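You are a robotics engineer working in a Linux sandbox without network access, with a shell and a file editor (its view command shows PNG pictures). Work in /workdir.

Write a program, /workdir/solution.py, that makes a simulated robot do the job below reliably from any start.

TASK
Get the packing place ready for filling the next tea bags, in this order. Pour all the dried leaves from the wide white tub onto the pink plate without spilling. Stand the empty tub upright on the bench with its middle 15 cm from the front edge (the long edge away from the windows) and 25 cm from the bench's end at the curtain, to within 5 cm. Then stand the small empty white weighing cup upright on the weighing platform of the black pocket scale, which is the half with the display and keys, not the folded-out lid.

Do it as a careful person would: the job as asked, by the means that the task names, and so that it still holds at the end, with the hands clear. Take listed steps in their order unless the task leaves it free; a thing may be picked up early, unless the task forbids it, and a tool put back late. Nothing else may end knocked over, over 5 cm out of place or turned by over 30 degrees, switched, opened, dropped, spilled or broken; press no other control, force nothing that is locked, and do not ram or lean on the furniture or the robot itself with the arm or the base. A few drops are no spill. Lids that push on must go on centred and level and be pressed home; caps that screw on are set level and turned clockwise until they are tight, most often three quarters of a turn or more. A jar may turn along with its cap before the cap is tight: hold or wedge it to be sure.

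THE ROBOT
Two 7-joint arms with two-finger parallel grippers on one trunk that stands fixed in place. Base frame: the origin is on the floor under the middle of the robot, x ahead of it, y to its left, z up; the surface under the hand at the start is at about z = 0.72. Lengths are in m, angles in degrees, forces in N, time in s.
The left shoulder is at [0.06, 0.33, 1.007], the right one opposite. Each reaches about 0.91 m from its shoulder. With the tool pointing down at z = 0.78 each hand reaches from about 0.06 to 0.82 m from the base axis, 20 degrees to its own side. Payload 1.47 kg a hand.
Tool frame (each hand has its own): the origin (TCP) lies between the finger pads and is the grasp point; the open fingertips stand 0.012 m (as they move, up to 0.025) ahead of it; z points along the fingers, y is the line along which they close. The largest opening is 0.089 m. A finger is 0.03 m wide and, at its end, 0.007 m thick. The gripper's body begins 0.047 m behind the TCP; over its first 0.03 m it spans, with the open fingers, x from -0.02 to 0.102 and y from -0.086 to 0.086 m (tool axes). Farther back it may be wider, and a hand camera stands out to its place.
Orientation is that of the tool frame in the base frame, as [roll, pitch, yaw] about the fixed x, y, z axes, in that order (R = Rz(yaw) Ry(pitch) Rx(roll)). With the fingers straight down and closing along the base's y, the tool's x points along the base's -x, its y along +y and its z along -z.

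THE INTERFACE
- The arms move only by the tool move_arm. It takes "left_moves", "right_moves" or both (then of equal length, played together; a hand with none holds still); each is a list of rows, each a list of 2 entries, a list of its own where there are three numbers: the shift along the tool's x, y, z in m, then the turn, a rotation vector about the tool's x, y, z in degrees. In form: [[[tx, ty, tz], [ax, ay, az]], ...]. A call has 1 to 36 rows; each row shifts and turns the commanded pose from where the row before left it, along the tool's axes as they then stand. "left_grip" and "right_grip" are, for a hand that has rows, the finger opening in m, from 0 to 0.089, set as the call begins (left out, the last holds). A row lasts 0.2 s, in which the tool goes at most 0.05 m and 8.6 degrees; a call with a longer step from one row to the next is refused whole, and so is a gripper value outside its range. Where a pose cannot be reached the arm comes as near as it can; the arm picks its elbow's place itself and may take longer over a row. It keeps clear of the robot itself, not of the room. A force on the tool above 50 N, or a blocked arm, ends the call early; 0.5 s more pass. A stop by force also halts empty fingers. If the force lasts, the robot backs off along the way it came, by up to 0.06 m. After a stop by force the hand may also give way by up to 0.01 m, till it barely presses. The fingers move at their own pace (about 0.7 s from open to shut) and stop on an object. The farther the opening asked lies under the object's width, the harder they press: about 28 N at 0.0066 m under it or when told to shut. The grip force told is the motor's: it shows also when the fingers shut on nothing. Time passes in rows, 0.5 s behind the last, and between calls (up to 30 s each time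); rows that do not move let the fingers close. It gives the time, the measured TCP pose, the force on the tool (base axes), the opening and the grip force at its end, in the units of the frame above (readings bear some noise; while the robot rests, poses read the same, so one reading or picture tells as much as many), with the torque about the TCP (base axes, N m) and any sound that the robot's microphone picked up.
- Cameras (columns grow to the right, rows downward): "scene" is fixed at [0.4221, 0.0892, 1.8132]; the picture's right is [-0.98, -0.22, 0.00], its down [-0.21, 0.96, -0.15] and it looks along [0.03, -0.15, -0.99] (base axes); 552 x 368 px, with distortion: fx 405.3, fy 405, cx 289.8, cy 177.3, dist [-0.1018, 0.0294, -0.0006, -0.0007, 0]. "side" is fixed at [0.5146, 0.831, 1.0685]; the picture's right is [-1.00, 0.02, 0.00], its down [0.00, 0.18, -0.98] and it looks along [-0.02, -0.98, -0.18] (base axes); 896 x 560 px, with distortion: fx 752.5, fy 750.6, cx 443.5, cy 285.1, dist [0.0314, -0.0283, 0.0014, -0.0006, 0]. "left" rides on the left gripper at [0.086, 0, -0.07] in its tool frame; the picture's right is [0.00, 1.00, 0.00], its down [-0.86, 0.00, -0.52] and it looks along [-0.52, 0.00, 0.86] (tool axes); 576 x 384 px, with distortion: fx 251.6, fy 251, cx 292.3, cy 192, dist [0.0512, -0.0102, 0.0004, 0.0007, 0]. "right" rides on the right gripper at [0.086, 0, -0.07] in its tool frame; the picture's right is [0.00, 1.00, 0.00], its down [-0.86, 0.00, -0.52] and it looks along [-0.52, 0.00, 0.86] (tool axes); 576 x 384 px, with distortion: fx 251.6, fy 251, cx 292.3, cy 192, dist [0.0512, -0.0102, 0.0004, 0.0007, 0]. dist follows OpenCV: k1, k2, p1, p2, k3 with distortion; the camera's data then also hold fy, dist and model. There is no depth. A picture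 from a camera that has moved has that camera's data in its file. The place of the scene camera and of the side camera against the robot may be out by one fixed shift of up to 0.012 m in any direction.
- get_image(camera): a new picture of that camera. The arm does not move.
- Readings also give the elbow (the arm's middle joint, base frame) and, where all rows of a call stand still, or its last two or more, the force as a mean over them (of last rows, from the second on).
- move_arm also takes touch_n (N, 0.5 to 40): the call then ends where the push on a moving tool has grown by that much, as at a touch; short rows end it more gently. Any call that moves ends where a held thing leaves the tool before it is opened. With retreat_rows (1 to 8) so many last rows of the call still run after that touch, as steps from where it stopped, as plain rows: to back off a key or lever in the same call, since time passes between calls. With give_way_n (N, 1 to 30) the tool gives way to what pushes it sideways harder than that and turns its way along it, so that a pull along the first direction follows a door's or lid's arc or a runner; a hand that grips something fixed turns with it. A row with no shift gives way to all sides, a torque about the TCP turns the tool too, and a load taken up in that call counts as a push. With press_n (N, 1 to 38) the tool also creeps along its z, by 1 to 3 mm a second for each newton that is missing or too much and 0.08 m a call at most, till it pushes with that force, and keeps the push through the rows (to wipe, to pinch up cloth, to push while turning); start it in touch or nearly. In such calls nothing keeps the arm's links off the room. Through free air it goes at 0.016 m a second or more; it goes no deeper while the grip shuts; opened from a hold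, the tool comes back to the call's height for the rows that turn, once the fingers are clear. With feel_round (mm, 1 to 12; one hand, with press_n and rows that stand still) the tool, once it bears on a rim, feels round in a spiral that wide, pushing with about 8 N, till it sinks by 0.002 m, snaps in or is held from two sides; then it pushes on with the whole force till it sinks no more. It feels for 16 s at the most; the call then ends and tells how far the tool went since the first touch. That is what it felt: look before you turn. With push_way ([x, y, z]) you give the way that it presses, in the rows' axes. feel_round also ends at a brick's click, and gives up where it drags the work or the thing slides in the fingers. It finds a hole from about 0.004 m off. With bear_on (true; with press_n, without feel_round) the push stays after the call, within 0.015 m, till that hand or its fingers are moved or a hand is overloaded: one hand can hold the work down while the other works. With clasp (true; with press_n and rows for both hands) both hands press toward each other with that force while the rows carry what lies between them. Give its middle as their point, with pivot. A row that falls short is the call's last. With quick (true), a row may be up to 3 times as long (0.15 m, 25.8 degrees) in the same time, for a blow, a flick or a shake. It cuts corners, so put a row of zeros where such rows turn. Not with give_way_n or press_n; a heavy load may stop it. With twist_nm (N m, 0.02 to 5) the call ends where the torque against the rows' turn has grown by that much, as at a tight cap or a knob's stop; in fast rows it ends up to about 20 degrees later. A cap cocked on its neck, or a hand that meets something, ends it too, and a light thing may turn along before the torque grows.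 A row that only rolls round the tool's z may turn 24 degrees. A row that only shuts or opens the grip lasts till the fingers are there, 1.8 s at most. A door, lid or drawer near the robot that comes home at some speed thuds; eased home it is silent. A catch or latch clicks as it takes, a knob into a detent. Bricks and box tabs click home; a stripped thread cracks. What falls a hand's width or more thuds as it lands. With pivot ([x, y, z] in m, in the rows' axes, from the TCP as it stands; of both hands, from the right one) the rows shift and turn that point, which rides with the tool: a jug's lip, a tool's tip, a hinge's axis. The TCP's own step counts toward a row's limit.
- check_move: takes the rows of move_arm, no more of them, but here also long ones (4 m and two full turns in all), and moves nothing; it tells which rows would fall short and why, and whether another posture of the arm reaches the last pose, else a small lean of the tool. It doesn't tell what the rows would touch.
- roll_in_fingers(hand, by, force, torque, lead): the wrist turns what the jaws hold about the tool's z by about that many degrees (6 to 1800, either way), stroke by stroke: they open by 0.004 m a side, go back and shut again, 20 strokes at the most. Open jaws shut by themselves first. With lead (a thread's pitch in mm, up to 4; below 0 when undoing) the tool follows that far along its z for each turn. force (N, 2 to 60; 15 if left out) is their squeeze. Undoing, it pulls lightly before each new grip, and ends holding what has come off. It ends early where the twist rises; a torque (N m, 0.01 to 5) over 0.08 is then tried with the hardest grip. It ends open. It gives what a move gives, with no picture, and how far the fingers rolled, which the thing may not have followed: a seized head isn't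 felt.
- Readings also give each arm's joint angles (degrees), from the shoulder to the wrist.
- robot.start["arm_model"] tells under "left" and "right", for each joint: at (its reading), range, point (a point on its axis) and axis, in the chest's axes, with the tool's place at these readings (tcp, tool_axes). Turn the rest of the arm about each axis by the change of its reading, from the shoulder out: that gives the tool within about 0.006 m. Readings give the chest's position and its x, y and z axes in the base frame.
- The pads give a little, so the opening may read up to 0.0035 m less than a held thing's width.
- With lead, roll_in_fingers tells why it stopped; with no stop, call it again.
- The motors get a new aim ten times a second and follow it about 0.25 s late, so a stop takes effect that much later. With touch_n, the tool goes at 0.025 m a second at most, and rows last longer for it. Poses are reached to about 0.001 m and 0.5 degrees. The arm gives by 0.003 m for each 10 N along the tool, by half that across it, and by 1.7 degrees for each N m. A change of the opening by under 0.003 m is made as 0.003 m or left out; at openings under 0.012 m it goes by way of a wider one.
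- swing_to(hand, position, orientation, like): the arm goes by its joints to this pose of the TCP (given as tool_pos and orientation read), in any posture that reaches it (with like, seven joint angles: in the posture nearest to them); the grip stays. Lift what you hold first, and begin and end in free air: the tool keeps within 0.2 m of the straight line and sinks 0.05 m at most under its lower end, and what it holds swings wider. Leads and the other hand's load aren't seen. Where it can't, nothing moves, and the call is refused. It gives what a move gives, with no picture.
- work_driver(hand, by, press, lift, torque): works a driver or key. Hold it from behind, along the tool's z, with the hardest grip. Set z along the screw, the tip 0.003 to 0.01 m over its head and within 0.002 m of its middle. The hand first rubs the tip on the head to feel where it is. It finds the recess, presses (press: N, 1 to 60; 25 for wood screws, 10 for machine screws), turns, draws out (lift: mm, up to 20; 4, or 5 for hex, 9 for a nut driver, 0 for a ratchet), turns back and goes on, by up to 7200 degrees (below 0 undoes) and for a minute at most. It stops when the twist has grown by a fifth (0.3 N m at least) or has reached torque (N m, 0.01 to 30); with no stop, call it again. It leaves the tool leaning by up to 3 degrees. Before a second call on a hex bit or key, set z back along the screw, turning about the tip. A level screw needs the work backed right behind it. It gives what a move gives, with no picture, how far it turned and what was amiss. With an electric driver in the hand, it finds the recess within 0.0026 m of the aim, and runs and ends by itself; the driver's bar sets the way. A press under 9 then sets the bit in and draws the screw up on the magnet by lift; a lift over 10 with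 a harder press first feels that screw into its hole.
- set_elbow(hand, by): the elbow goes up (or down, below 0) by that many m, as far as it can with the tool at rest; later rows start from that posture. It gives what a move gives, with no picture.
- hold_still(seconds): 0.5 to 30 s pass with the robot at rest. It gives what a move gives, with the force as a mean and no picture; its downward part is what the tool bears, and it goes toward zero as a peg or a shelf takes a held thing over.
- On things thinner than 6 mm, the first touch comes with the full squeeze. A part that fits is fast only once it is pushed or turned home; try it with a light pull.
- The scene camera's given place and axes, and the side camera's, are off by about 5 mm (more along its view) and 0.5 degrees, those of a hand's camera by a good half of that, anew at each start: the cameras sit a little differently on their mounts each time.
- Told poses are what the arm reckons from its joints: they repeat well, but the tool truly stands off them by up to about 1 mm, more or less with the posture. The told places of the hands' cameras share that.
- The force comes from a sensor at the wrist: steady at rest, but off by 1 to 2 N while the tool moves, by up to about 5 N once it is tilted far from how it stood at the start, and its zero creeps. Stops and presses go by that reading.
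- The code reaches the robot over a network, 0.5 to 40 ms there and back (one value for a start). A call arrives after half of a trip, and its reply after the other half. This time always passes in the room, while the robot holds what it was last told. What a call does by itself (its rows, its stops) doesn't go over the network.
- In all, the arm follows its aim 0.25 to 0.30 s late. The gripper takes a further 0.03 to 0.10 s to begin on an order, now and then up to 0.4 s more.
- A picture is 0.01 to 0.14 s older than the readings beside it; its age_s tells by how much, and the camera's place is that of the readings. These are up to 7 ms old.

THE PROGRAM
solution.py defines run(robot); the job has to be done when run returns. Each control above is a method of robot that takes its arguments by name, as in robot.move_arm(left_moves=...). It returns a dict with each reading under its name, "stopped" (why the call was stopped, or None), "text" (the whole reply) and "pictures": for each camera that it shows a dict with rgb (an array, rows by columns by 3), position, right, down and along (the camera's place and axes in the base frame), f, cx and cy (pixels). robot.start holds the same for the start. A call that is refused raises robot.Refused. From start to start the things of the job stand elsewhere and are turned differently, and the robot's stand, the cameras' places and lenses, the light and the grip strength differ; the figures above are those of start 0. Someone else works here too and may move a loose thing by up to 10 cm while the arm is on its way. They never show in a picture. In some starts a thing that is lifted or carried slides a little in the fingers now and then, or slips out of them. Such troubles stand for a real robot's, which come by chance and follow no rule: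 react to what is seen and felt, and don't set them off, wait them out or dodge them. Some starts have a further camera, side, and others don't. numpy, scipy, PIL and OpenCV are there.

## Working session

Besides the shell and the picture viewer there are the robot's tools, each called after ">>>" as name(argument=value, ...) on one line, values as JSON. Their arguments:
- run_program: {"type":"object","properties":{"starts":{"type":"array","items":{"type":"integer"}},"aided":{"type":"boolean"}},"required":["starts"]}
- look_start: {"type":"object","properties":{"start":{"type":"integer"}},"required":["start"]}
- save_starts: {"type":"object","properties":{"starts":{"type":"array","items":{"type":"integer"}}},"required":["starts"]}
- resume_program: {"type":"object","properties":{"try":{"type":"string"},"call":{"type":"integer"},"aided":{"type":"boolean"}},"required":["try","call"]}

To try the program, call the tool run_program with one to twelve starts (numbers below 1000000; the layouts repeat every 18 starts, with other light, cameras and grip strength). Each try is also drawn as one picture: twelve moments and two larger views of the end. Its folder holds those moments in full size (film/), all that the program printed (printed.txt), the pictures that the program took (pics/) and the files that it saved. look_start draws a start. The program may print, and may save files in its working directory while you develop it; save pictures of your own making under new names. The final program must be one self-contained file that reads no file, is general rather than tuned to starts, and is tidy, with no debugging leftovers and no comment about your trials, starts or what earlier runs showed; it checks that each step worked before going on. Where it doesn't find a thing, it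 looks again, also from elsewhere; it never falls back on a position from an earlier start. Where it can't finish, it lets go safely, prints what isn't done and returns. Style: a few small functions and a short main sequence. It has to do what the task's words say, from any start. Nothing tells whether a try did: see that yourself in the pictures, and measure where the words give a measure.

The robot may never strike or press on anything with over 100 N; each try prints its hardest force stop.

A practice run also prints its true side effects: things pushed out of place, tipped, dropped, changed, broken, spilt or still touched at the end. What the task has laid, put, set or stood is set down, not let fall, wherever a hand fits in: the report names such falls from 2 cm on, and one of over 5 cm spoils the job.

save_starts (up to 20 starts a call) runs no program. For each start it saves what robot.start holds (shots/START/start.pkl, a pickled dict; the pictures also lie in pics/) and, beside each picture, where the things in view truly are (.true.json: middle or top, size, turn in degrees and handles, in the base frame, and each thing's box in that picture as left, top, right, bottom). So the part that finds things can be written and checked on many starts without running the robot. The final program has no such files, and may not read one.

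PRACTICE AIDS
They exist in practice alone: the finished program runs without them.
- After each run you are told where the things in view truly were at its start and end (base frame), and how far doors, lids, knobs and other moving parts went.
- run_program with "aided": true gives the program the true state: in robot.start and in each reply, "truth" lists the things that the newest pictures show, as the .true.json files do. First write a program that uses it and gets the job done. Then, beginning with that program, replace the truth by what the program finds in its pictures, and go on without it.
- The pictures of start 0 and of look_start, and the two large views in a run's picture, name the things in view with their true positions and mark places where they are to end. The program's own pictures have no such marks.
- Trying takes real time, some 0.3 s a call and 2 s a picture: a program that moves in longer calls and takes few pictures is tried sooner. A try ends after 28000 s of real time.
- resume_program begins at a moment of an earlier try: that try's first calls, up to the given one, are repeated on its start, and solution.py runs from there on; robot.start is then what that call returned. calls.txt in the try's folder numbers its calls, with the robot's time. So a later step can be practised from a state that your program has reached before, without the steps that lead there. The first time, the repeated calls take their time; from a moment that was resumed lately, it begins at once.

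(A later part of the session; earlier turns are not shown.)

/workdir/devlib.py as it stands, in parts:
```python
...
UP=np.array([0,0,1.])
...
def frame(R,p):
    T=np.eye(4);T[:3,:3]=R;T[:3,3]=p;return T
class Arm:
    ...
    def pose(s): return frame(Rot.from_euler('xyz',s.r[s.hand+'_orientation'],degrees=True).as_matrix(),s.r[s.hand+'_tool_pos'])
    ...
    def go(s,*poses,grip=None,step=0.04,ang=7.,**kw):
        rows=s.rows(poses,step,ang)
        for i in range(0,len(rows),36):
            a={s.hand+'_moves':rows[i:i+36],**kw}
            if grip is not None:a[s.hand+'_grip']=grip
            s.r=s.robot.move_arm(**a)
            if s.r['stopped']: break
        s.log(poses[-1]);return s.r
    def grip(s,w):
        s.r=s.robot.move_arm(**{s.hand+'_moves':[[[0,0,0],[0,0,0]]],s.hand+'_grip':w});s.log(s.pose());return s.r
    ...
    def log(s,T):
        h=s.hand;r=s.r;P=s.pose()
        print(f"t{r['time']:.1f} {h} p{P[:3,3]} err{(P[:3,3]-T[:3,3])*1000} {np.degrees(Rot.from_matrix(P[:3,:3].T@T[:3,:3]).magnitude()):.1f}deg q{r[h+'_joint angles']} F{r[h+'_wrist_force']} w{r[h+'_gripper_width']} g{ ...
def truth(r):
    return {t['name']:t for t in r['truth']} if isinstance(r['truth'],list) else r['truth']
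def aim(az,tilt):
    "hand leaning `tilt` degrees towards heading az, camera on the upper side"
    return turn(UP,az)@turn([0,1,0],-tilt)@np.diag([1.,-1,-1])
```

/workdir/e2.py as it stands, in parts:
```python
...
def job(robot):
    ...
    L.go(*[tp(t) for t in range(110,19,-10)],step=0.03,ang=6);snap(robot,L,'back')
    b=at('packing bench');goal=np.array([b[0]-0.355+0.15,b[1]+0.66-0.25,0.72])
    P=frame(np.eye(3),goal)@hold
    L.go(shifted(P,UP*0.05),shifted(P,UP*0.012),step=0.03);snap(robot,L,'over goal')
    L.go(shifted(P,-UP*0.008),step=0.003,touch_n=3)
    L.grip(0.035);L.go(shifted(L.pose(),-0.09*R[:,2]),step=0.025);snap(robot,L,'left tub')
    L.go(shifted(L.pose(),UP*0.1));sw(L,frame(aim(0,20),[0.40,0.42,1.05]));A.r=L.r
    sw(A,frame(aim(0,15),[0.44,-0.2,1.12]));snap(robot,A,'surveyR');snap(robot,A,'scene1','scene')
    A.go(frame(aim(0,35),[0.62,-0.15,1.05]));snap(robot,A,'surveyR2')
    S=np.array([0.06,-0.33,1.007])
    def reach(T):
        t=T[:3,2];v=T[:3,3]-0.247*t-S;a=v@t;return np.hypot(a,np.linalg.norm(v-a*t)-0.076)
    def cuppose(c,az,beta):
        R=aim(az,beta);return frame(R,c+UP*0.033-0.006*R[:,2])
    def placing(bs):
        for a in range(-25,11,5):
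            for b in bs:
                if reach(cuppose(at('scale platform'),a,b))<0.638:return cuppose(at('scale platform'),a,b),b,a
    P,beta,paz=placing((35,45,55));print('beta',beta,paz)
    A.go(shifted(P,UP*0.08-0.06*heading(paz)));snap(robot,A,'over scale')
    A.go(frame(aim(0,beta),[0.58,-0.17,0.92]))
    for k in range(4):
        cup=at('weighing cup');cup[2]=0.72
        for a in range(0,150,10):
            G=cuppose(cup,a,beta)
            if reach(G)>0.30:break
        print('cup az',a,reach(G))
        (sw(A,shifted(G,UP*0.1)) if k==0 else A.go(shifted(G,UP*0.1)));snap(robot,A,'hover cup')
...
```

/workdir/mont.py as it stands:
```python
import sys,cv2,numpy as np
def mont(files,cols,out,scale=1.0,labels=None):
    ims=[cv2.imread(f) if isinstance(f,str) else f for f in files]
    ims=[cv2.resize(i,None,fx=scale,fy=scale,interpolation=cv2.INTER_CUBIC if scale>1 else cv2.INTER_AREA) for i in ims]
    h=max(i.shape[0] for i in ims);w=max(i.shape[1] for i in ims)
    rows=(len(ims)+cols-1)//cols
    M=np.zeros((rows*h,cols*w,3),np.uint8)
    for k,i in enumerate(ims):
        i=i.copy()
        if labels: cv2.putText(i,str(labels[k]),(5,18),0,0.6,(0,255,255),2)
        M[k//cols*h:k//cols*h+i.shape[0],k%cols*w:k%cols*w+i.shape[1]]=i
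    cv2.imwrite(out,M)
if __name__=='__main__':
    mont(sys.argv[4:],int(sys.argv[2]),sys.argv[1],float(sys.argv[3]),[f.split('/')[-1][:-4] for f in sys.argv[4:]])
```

>>> resume_program(try="runs/005_start13", call=47, aided=true)

```text
start 13: the program ran to its end; ended at 68 s after 11 calls; force stops 0; side effects: weigh cup tipped; picture: runs/008_start13/film.png
truly, at the start (base frame, m): leaf tub middle [0.469, 0.138, 0.748], turned -12.0 degrees; plastic plate middle [0.865, 0.11, 0.734], turned -90.0 degrees; packing bench top [0.685, -0.21, 0.72], turned -90.0 degrees; weighing cup middle [0.393, -0.103, 0.738], turned -169.0 degrees; scale platform top [0.593, -0.045, 0.737], turned 119.0 degrees; scale lid middle [0.576, 0.013, 0.735], turned to 180.0 degrees (shut 0.0, open 180.0); pocket scale middle [0.605, -0.04, 0.728], turned 119.0 degrees; scale tare key middle [0.618, -0.011, 0.734], slid to -0.0 (shut 0.0, open 0.002); scale power key middle [0.627, -0.006, 0.734], slid to -0.0 (shut 0.0, open 0.002); crimping iron jaw middle [0.701, -0.043, 0.735], turned to 16.0 degrees (shut 16.0, open 0.0); dried leaf middle [0.674, 0.026, 0.724], turned 45.0 degrees; dried leaf middle [0.686, 0.038, 0.724], turned 8.0 degrees; mini crimping iron middle [0.732, -0.062, 0.735], turned 93.0 degrees
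truly, at the end (base frame, m): leaf tub middle [0.482, 0.197, 0.748], turned -13.0 degrees; plastic plate middle [0.865, 0.11, 0.734], turned -90.0 degrees; packing bench top [0.685, -0.21, 0.72], turned -90.0 degrees; weighing cup middle [0.4, -0.09, 0.744], turned -159.0 degrees; scale platform top [0.593, -0.045, 0.737], turned 119.0 degrees; pocket scale middle [0.605, -0.04, 0.728], turned 119.0 degrees; scale lid middle [0.576, 0.013, 0.735], turned to 180.0 degrees (shut 0.0, open 180.0); scale tare key middle [0.618, -0.011, 0.734], slid to -0.0 (shut 0.0, open 0.002); scale power key middle [0.627, -0.006, 0.734], slid to -0.0 (shut 0.0, open 0.002); crimping iron jaw middle [0.701, -0.043, 0.735], turned to 16.0 degrees (shut 16.0, open 0.0); dried leaf middle [0.674, 0.026, 0.724], turned 45.0 degrees; dried leaf middle [0.686, 0.038, 0.724], turned 8.0 degrees; mini crimping iron middle [0.732, -0.062, 0.735], turned 93.0 degrees; unsealed tea bag middle [0.699, 0.113, 0.725], its own corners [[0.721, 0.153, 0.726], [0.667, 0.146, 0.726], [0.677, 0.076, 0.725], [0.731, 0.084, 0.725]], 100% lying open
truly, parts that move: scale lid turns from 0 (shut) to 180 (open) degrees: 180 at the start, 180 to 180 on the way, 180 at the end; scale tare key slides from 0 (shut) to 2 (open) mm: -0 at the start, -0 to -0 on the way, -0 at the end; scale power key slides from 0 (shut) to 2 (open) mm: -0 at the start, -0 to -0 on the way, -0 at the end; crimping iron jaw turns from 16 (shut) to 0 (open) degrees: 16 at the start, 16 to 16 on the way, 16 at the end
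0.056 4.2
65.0 [0.4262, -0.1329, 0.7924] 0.056 4.2 ([0.425, -0.129, 0.772], 0, -169.0) None
65.7 [0.4297, -0.1349, 0.7934] 0.056 4.2 ([0.429, -0.132, 0.773], 0, -170.0) None
66.5 [0.4304, -0.1374, 0.7923] 0.0553 0.0 ([0.413, -0.108, 0.744], 76, -161.0) None
([0.4, -0.09, 0.744], 79, -159.0)
```

```bash
cd /workdir; cat > e3.py <<'E'
W,LIFT,BETA,DZ=0.054,0.035,0,0.026
def run(robot):
    A=Arm(robot,'right');T0=A.pose()
    R=aim(110,BETA);G=frame(R,np.array([0.393,-0.103,0.72])+UP*DZ)
    A.log=lambda T:None
    A.go(frame(R,G[:3,3]+UP*0.02));A.go(G)
    A.grip(W);print(A.r['right_gripper_width'],A.r['right_grasp_force'])
    A.go(frame(R,G[:3,3]+UP*LIFT),step=0.01)
    for k in range(1,30):
        r=A.go(frame(R,G[:3,3]+UP*LIFT+np.array([0.12,-0.1,0])*(0.25+k/50)),step=0.02)
        t=truth(robot.get_image(camera='right')).get('weighing cup')
        print(r['time'],r['right_tool_pos'],r['right_gripper_width'],r['right_grasp_force'],t and (t['centre'],t['tilt'],t['yaw']),r['stopped'])
        if not t or t['centre'][2]<0.75:break
    for k in range(1):
        robot.hold_still(seconds=0.5)
        t=truth(robot.get_image(camera='right')).get('weighing cup')
        print(t and (t['centre'],t['tilt'],t['yaw']))
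E
cat devlib.py e3.py > solution.py
```

```text
(no output)
```

>>> resume_program(try="runs/005_start13", call=47, aided=true)

```text
start 13: the program ran to its end; ended at 90 s after 64 calls; force stops 0; side effects: weigh cup is still touched; picture: runs/009_start13/film.png
truly, at the start (base frame, m): leaf tub middle [0.469, 0.138, 0.748], turned -12.0 degrees; plastic plate middle [0.865, 0.11, 0.734], turned -90.0 degrees; packing bench top [0.685, -0.21, 0.72], turned -90.0 degrees; weighing cup middle [0.393, -0.103, 0.738], turned -169.0 degrees; scale platform top [0.593, -0.045, 0.737], turned 119.0 degrees; scale lid middle [0.576, 0.013, 0.735], turned to 180.0 degrees (shut 0.0, open 180.0); pocket scale middle [0.605, -0.04, 0.728], turned 119.0 degrees; scale tare key middle [0.618, -0.011, 0.734], slid to -0.0 (shut 0.0, open 0.002); scale power key middle [0.627, -0.006, 0.734], slid to -0.0 (shut 0.0, open 0.002); crimping iron jaw middle [0.701, -0.043, 0.735], turned to 16.0 degrees (shut 16.0, open 0.0); dried leaf middle [0.674, 0.026, 0.724], turned 45.0 degrees; dried leaf middle [0.686, 0.038, 0.724], turned 8.0 degrees; mini crimping iron middle [0.732, -0.062, 0.735], turned 93.0 degrees
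truly, at the end (base frame, m): leaf tub middle [0.482, 0.197, 0.748], turned -13.0 degrees; plastic plate middle [0.865, 0.11, 0.734], turned -90.0 degrees; packing bench top [0.685, -0.21, 0.72], turned -90.0 degrees; weighing cup middle [0.493, -0.185, 0.773], turned -170.0 degrees; scale platform top [0.593, -0.045, 0.737], turned 119.0 degrees; pocket scale middle [0.605, -0.04, 0.728], turned 119.0 degrees; scale tare key middle [0.618, -0.011, 0.734], slid to -0.0 (shut 0.0, open 0.002); scale lid middle [0.576, 0.013, 0.735], turned to 180.0 degrees (shut 0.0, open 180.0); scale power key middle [0.627, -0.006, 0.734], slid to -0.0 (shut 0.0, open 0.002); crimping iron jaw middle [0.701, -0.043, 0.735], turned to 16.0 degrees (shut 16.0, open 0.0); mini crimping iron middle [0.732, -0.062, 0.735], turned 93.0 degrees; dried leaf middle [0.674, 0.026, 0.724], turned 45.0 degrees; dried leaf middle [0.686, 0.038, 0.724], turned 8.0 degrees; unsealed tea bag middle [0.699, 0.113, 0.725], its own corners [[0.721, 0.153, 0.726], [0.667, 0.146, 0.726], [0.677, 0.076, 0.725], [0.731, 0.084, 0.725]], 100% lying open; leaf sack middle [0.827, -0.357, 0.908], turned -90.0 degrees; crimping iron cord middle [0.752, -0.49, 0.729]
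truly, parts that move: scale lid turns from 0 (shut) to 180 (open) degrees: 180 at the start, 180 to 180 on the way, 180 at the end; scale tare key slides from 0 (shut) to 2 (open) mm: -0 at the start, -0 to -0 on the way, -0 at the end; scale power key slides from 0 (shut) to 2 (open) mm: -0 at the start, -0 to -0 on the way, -0 at the end; crimping iron jaw turns from 16 (shut) to 0 (open) degrees: 16 at the start, 16 to 16 on the way, 16 at the end
0.0555 2.9
66.8 [0.4251, -0.1307, 0.7809] 0.0555 3.4 ([0.426, -0.131, 0.773], 0, -170.0) None
67.6 [0.427, -0.1315, 0.781] 0.0555 3.4 ([0.428, -0.132, 0.773], 0, -170.0) None
68.4 [0.4304, -0.1341, 0.7806] 0.0555 3.4 ([0.431, -0.134, 0.773], 0, -170.0) None
69.2 [0.4334, -0.1355, 0.7817] 0.0555 3.0 ([0.434, -0.136, 0.774], 0, -170.0) None
70.0 [0.4343, -0.1383, 0.7801] 0.0555 3.3 ([0.435, -0.138, 0.772], 0, -170.0) None
70.7 [0.4378, -0.1405, 0.7817] 0.0555 3.4 ([0.438, -0.14, 0.774], 0, -170.0) None
71.5 [0.4396, -0.1419, 0.7807] 0.0555 3.1 ([0.44, -0.142, 0.773], 0, -170.0) None
72.3 [0.4422, -0.1439, 0.7811] 0.0555 3.2 ([0.443, -0.144, 0.773], 0, -170.0) None
73.0 [0.4453, -0.146, 0.7811] 0.0555 3.3 ([0.446, -0.146, 0.773], 0, -170.0) None
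73.8 [0.4461, -0.1473, 0.7809] 0.0555 4.1 ([0.447, -0.148, 0.773], 0, -170.0) None
74.6 [0.4501, -0.1505, 0.7809] 0.0555 3.5 ([0.45, -0.15, 0.773], 0, -170.0) None
75.4 [0.4515, -0.152, 0.7809] 0.0555 3.9 ([0.452, -0.152, 0.773], 0, -170.0) None
76.2 [0.4541, -0.1538, 0.7807] 0.0555 3.5 ([0.455, -0.154, 0.773], 0, -170.0) None
76.9 [0.4568, -0.1562, 0.7814] 0.0555 3.2 ([0.457, -0.156, 0.774], 0, -170.0) None
77.7 [0.4592, -0.1579, 0.7814] 0.0555 3.3 ([0.46, -0.158, 0.774], 0, -170.0) None
78.5 [0.461, -0.1606, 0.7805] 0.0555 3.1 ([0.462, -0.16, 0.773], 0, -170.0) None
79.2 [0.4645, -0.1617, 0.7817] 0.0555 3.0 ([0.465, -0.161, 0.774], 0, -170.0) None
80.0 [0.4653, -0.1632, 0.7807] 0.0555 3.0 ([0.466, -0.163, 0.773], 0, -170.0) None
80.8 [0.4691, -0.1663, 0.7804] 0.0555 2.8 ([0.47, -0.166, 0.772], 0, -170.0) None
81.6 [0.4708, -0.1681, 0.7816] 0.0555 3.3 ([0.471, -0.168, 0.774], 0, -170.0) None
82.4 [0.4733, -0.17, 0.7806] 0.0555 3.1 ([0.474, -0.17, 0.773], 0, -170.0) None
83.1 [0.4759, -0.172, 0.7807] 0.0555 3.6 ([0.476, -0.172, 0.773], 0, -170.0) None
83.9 [0.4787, -0.1744, 0.7818] 0.0555 3.2 ([0.479, -0.174, 0.774], 0, -170.0) None
84.7 [0.4807, -0.1756, 0.7803] 0.0555 3.2 ([0.481, -0.175, 0.772], 1, -170.0) None
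85.5 [0.4824, -0.1782, 0.7815] 0.0555 3.9 ([0.483, -0.178, 0.773], 0, -170.0) None
86.2 [0.485, -0.1802, 0.7813] 0.0555 2.9 ([0.486, -0.18, 0.773], 0, -170.0) None
87.0 [0.4886, -0.1816, 0.7804] 0.0555 3.1 ([0.489, -0.182, 0.772], 1, -170.0) None
87.8 [0.4896, -0.1849, 0.7811] 0.0555 3.1 ([0.49, -0.185, 0.773], 0, -170.0) None
88.6 [0.4927, -0.1858, 0.7814] 0.0555 3.5 ([0.493, -0.186, 0.773], 0, -170.0) None
([0.493, -0.185, 0.773], 0, -170.0)
```

```bash
cd /workdir; cat > e3.py <<'E'
W,LIFT,BETA,DEEP=0.054,0.035,35,0.008
def run(robot):
    A=Arm(robot,'right');T0=A.pose()
    R=aim(110,BETA);G=frame(R,np.array([0.393,-0.103,0.756])+DEEP*R[:,2])
    A.log=lambda T:None
    A.go(frame(R,G[:3,3]+UP*0.02));A.go(G)
    A.grip(W);print(A.r['right_gripper_width'],A.r['right_grasp_force'])
    A.go(frame(R,G[:3,3]+UP*LIFT),step=0.01)
    for k in range(1,9):
        r=A.go(frame(R,G[:3,3]+UP*LIFT+np.array([0.12,-0.1,0])*(0.2+k/12)),step=0.02)
        t=truth(robot.get_image(camera='right')).get('weighing cup')
        print(r['time'],r['right_tool_pos'],r['right_gripper_width'],r['right_grasp_force'],t and (t['centre'],t['tilt'],t['yaw']),r['stopped'])
        if not t or t['centre'][2]<0.75:break
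    for k in range(1):
        robot.hold_still(seconds=0.5)
        t=truth(robot.get_image(camera='right')).get('weighing cup')
        print(t and (t['centre'],t['tilt'],t['yaw']))
E
cat devlib.py e3.py > solution.py
```

```text
(no output)
```

>>> resume_program(try="runs/005_start13", call=47, aided=true)

```text
start 13: the program ran to its end; ended at 72 s after 22 calls; force stops 0; side effects: weigh cup is still touched; picture: runs/010_start13/film.png
truly, at the start (base frame, m): leaf tub middle [0.469, 0.138, 0.748], turned -12.0 degrees; plastic plate middle [0.865, 0.11, 0.734], turned -90.0 degrees; packing bench top [0.685, -0.21, 0.72], turned -90.0 degrees; weighing cup middle [0.393, -0.103, 0.738], turned -169.0 degrees; scale platform top [0.593, -0.045, 0.737], turned 119.0 degrees; scale lid middle [0.576, 0.013, 0.735], turned to 180.0 degrees (shut 0.0, open 180.0); pocket scale middle [0.605, -0.04, 0.728], turned 119.0 degrees; scale tare key middle [0.618, -0.011, 0.734], slid to -0.0 (shut 0.0, open 0.002); scale power key middle [0.627, -0.006, 0.734], slid to -0.0 (shut 0.0, open 0.002); crimping iron jaw middle [0.701, -0.043, 0.735], turned to 16.0 degrees (shut 16.0, open 0.0); dried leaf middle [0.674, 0.026, 0.724], turned 45.0 degrees; dried leaf middle [0.686, 0.038, 0.724], turned 8.0 degrees; mini crimping iron middle [0.732, -0.062, 0.735], turned 93.0 degrees
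truly, at the end (base frame, m): leaf tub middle [0.482, 0.197, 0.748], turned -13.0 degrees; plastic plate middle [0.865, 0.11, 0.734], turned -90.0 degrees; packing bench top [0.685, -0.21, 0.72], turned -90.0 degrees; weighing cup middle [0.498, -0.19, 0.772], turned -169.0 degrees; scale platform top [0.593, -0.045, 0.737], turned 119.0 degrees; pocket scale middle [0.605, -0.04, 0.728], turned 119.0 degrees; scale tare key middle [0.618, -0.011, 0.734], slid to -0.0 (shut 0.0, open 0.002); scale lid middle [0.576, 0.013, 0.735], turned to 180.0 degrees (shut 0.0, open 180.0); scale power key middle [0.627, -0.006, 0.734], slid to -0.0 (shut 0.0, open 0.002); crimping iron jaw middle [0.701, -0.043, 0.735], turned to 16.0 degrees (shut 16.0, open 0.0); mini crimping iron middle [0.732, -0.062, 0.735], turned 93.0 degrees; dried leaf middle [0.674, 0.026, 0.724], turned 45.0 degrees; dried leaf middle [0.686, 0.038, 0.724], turned 8.0 degrees; unsealed tea bag middle [0.699, 0.113, 0.725], its own corners [[0.721, 0.153, 0.726], [0.667, 0.146, 0.726], [0.677, 0.076, 0.725], [0.731, 0.084, 0.725]], 100% lying open; leaf sack middle [0.827, -0.357, 0.908], turned -90.0 degrees; crimping iron cord middle [0.752, -0.49, 0.729]
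truly, parts that move: scale lid turns from 0 (shut) to 180 (open) degrees: 180 at the start, 180 to 180 on the way, 180 at the end; scale tare key slides from 0 (shut) to 2 (open) mm: -0 at the start, -0 to -0 on the way, -0 at the end; scale power key slides from 0 (shut) to 2 (open) mm: -0 at the start, -0 to -0 on the way, -0 at the end; crimping iron jaw turns from 16 (shut) to 0 (open) degrees: 16 at the start, 16 to 16 on the way, 16 at the end
0.0555 3.2
65.7 [0.4259, -0.1269, 0.7846] 0.0555 3.2 ([0.428, -0.131, 0.773], 0, -169.0) None
66.5 [0.4347, -0.1352, 0.7842] 0.0555 3.8 ([0.437, -0.139, 0.773], 0, -169.0) None
67.3 [0.4458, -0.1436, 0.7844] 0.0555 3.3 ([0.448, -0.148, 0.773], 0, -170.0) None
68.0 [0.455, -0.1521, 0.7839] 0.0555 3.2 ([0.457, -0.156, 0.772], 0, -170.0) None
68.8 [0.4653, -0.1602, 0.7847] 0.0555 3.4 ([0.467, -0.164, 0.773], 0, -169.0) None
69.6 [0.4759, -0.1694, 0.7851] 0.0555 3.5 ([0.478, -0.174, 0.773], 0, -170.0) None
70.3 [0.485, -0.1765, 0.7841] 0.0555 3.3 ([0.487, -0.181, 0.772], 0, -169.0) None
71.1 [0.4955, -0.1855, 0.7839] 0.0555 3.8 ([0.497, -0.19, 0.772], 0, -169.0) None
([0.498, -0.19, 0.772], 0, -169.0)
```

```bash
cd /workdir; sed -n '45,47p' runs/005_start3/calls.txt; cat > e3.py <<'E'
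def run(robot):
    A=Arm(robot,'right');T0=A.pose()
    A.log=lambda T:None
    for k in range(0,9):
        r=A.go(frame(T0[:3,:3],T0[:3,3]-UP*0.01*k))
        t=truth(robot.get_image(camera='right')).get('weighing cup')
        print(r['time'],r['right_tool_pos'],t and (t['centre'],t['tilt'],t['yaw']),r['stopped'])
E
cat devlib.py e3.py > solution.py
```

```text
45 59.9 s swing_to
46 59.9 s get_image
47 61.6 s move_arm
```

>>> resume_program(try="runs/005_start3", call=45, aided=true)

```text
start 3: the program ran to its end; ended at 67 s after 18 calls; force stops 0; side effects: none; picture: runs/011_start3/film.png
truly, at the start (base frame, m): leaf tub middle [0.339, 0.178, 0.748], turned -26.0 degrees; plastic plate middle [0.765, 0.06, 0.734], turned -90.0 degrees; packing bench top [0.585, -0.26, 0.72], turned -90.0 degrees; weighing cup middle [0.317, -0.224, 0.738], turned 68.0 degrees; scale platform top [0.493, -0.12, 0.737], turned 69.0 degrees; pocket scale middle [0.505, -0.127, 0.728], turned 69.0 degrees; scale tare key middle [0.534, -0.118, 0.734], slid to -0.0 (shut 0.0, open 0.002); scale power key middle [0.545, -0.122, 0.734], slid to -0.0 (shut 0.0, open 0.002); scale lid middle [0.527, -0.07, 0.735], turned to 180.0 degrees (shut 0.0, open 180.0); crimping iron jaw middle [0.601, -0.093, 0.735], turned to 16.0 degrees (shut 16.0, open 0.0); mini crimping iron middle [0.632, -0.112, 0.735], turned 93.0 degrees; dried leaf middle [0.574, -0.024, 0.724], turned 45.0 degrees; dried leaf middle [0.586, -0.012, 0.724], turned 8.0 degrees; leaf sack middle [0.727, -0.407, 0.908], turned -90.0 degrees
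truly, at the end (base frame, m): leaf tub middle [0.382, 0.15, 0.748], turned -16.0 degrees; plastic plate middle [0.765, 0.06, 0.734], turned -90.0 degrees; packing bench top [0.585, -0.26, 0.72], turned -90.0 degrees; weighing cup middle [0.303, -0.294, 0.738], turned 70.0 degrees; scale platform top [0.493, -0.12, 0.737], turned 69.0 degrees; pocket scale middle [0.505, -0.127, 0.728], turned 69.0 degrees; scale tare key middle [0.534, -0.118, 0.734], slid to -0.0 (shut 0.0, open 0.002); scale power key middle [0.545, -0.122, 0.734], slid to -0.0 (shut 0.0, open 0.002); scale lid middle [0.527, -0.07, 0.735], turned to 180.0 degrees (shut 0.0, open 180.0); crimping iron jaw middle [0.601, -0.093, 0.735], turned to 16.0 degrees (shut 16.0, open 0.0); dried leaf middle [0.574, -0.024, 0.724], turned 45.0 degrees; mini crimping iron middle [0.632, -0.112, 0.735], turned 93.0 degrees; dried leaf middle [0.586, -0.012, 0.724], turned 8.0 degrees; unsealed tea bag middle [0.599, 0.063, 0.725], its own corners [[0.621, 0.103, 0.726], [0.567, 0.096, 0.726], [0.577, 0.026, 0.725], [0.631, 0.034, 0.725]], 100% lying open; dried leaf middle [0.645, 0.298, 0.724], turned 15.0 degrees; dried leaf middle [0.652, 0.244, 0.724], turned -15.0 degrees
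truly, parts that move: scale tare key slides from 0 (shut) to 2 (open) mm: -0 at the start, -0 to -0 on the way, -0 at the end; scale power key slides from 0 (shut) to 2 (open) mm: -0 at the start, -0 to -0 on the way, -0 at the end; scale lid turns from 0 (shut) to 180 (open) degrees: 180 at the start, 180 to 180 on the way, 180 at the end; crimping iron jaw turns from 16 (shut) to 0 (open) degrees: 16 at the start, 16 to 16 on the way, 16 at the end
60.6 [0.3196, -0.2266, 0.858] ([0.317, -0.224, 0.738], 0, 68.0) None
61.4 [0.3194, -0.2268, 0.8482] ([0.317, -0.224, 0.738], 0, 68.0) None
62.2 [0.3196, -0.2259, 0.8378] ([0.317, -0.224, 0.738], 0, 68.0) None
62.9 [0.3194, -0.2262, 0.8283] ([0.317, -0.224, 0.738], 0, 68.0) None
63.7 [0.3195, -0.2267, 0.8179] ([0.311, -0.257, 0.738], 0, 68.0) None
64.5 [0.3196, -0.2265, 0.8089] ([0.303, -0.294, 0.738], 0, 70.0) None
65.2 [0.3196, -0.2266, 0.7981] ([0.303, -0.294, 0.738], 0, 70.0) None
66.0 [0.3194, -0.2268, 0.7881] ([0.303, -0.294, 0.738], 0, 70.0) None
66.7 [0.3196, -0.2265, 0.7786] ([0.303, -0.294, 0.738], 0, 70.0) None
```

```bash
cd /workdir; cat > vis0.py <<'E'
import numpy as np,cv2,pickle,glob
def project(pic,P):
    d=np.asarray(P,float)-pic['position']
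    z=d@pic['along'];zz=np.maximum(z,1e-3)
    x,y=d@pic['right']/zz,d@pic['down']/zz
    k1,k2,p1,p2,k3=pic['dist'];r2=x*x+y*y
    g=1+r2*(k1+r2*(k2+r2*k3))
    u=pic['f']*(x*g+2*p1*x*y+p2*(r2+2*x*x))+pic['cx']
    v=pic['fy']*(y*g+p1*(r2+2*y*y)+2*p2*x*y)+pic['cy']
    bad=(z<0.01)|(r2>2.2)
    return np.where(bad,-9,u).astype(np.float32),np.where(bad,-9,v).astype(np.float32)
def patch(pic,c,yaw,half,res):
    a=np.arange(-half,half+1e-9,res);X,Y=np.meshgrid(a,-a)
    cs,sn=np.cos(np.radians(yaw)),np.sin(np.radians(yaw))
    P=np.stack([c[0]+cs*X-sn*Y,c[1]+sn*X+cs*Y,X*0+c[2]],-1)
    return cv2.remap(pic['rgb'],*project(pic,P),cv2.INTER_CUBIC)
def logs(pat):
    for d in sorted(glob.glob(pat)):
        try: L=pickle.load(open(d+'/log.pkl','rb'))
        except FileNotFoundError: continue
        for l in L: l['run']=d.split('/')[-1];yield l
E
python3 - <<'E'
from vis0 import *
from mont import mont
ims=[];lab=[]
for l in logs('runs/00[45]*'):
    if l['tag'] in('over scale','surveyR2'):
        t=l['truth']['scale platform']
        im=patch(l['pic'],t['top'],t['yaw'],0.1,0.0005)[:,:,::-1].copy()
        im=(255*(im/255.)**0.7).astype(np.uint8)
        for k in range(0,401,20): cv2.line(im,(k,395 if k%100 else 385),(k,400),(0,255,0),1);cv2.line(im,(0,k),(5 if k%100 else 15,k),(0,255,0),1)
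        cv2.drawMarker(im,(200,200),(0,255,0),0,8)
        ims.append(im[:, 60:]);lab.append(l['run'][4:]+l['tag'][:5])
mont(ims[:10],5,'v/a.png',1,lab)
E
```

```text
(no output)
```

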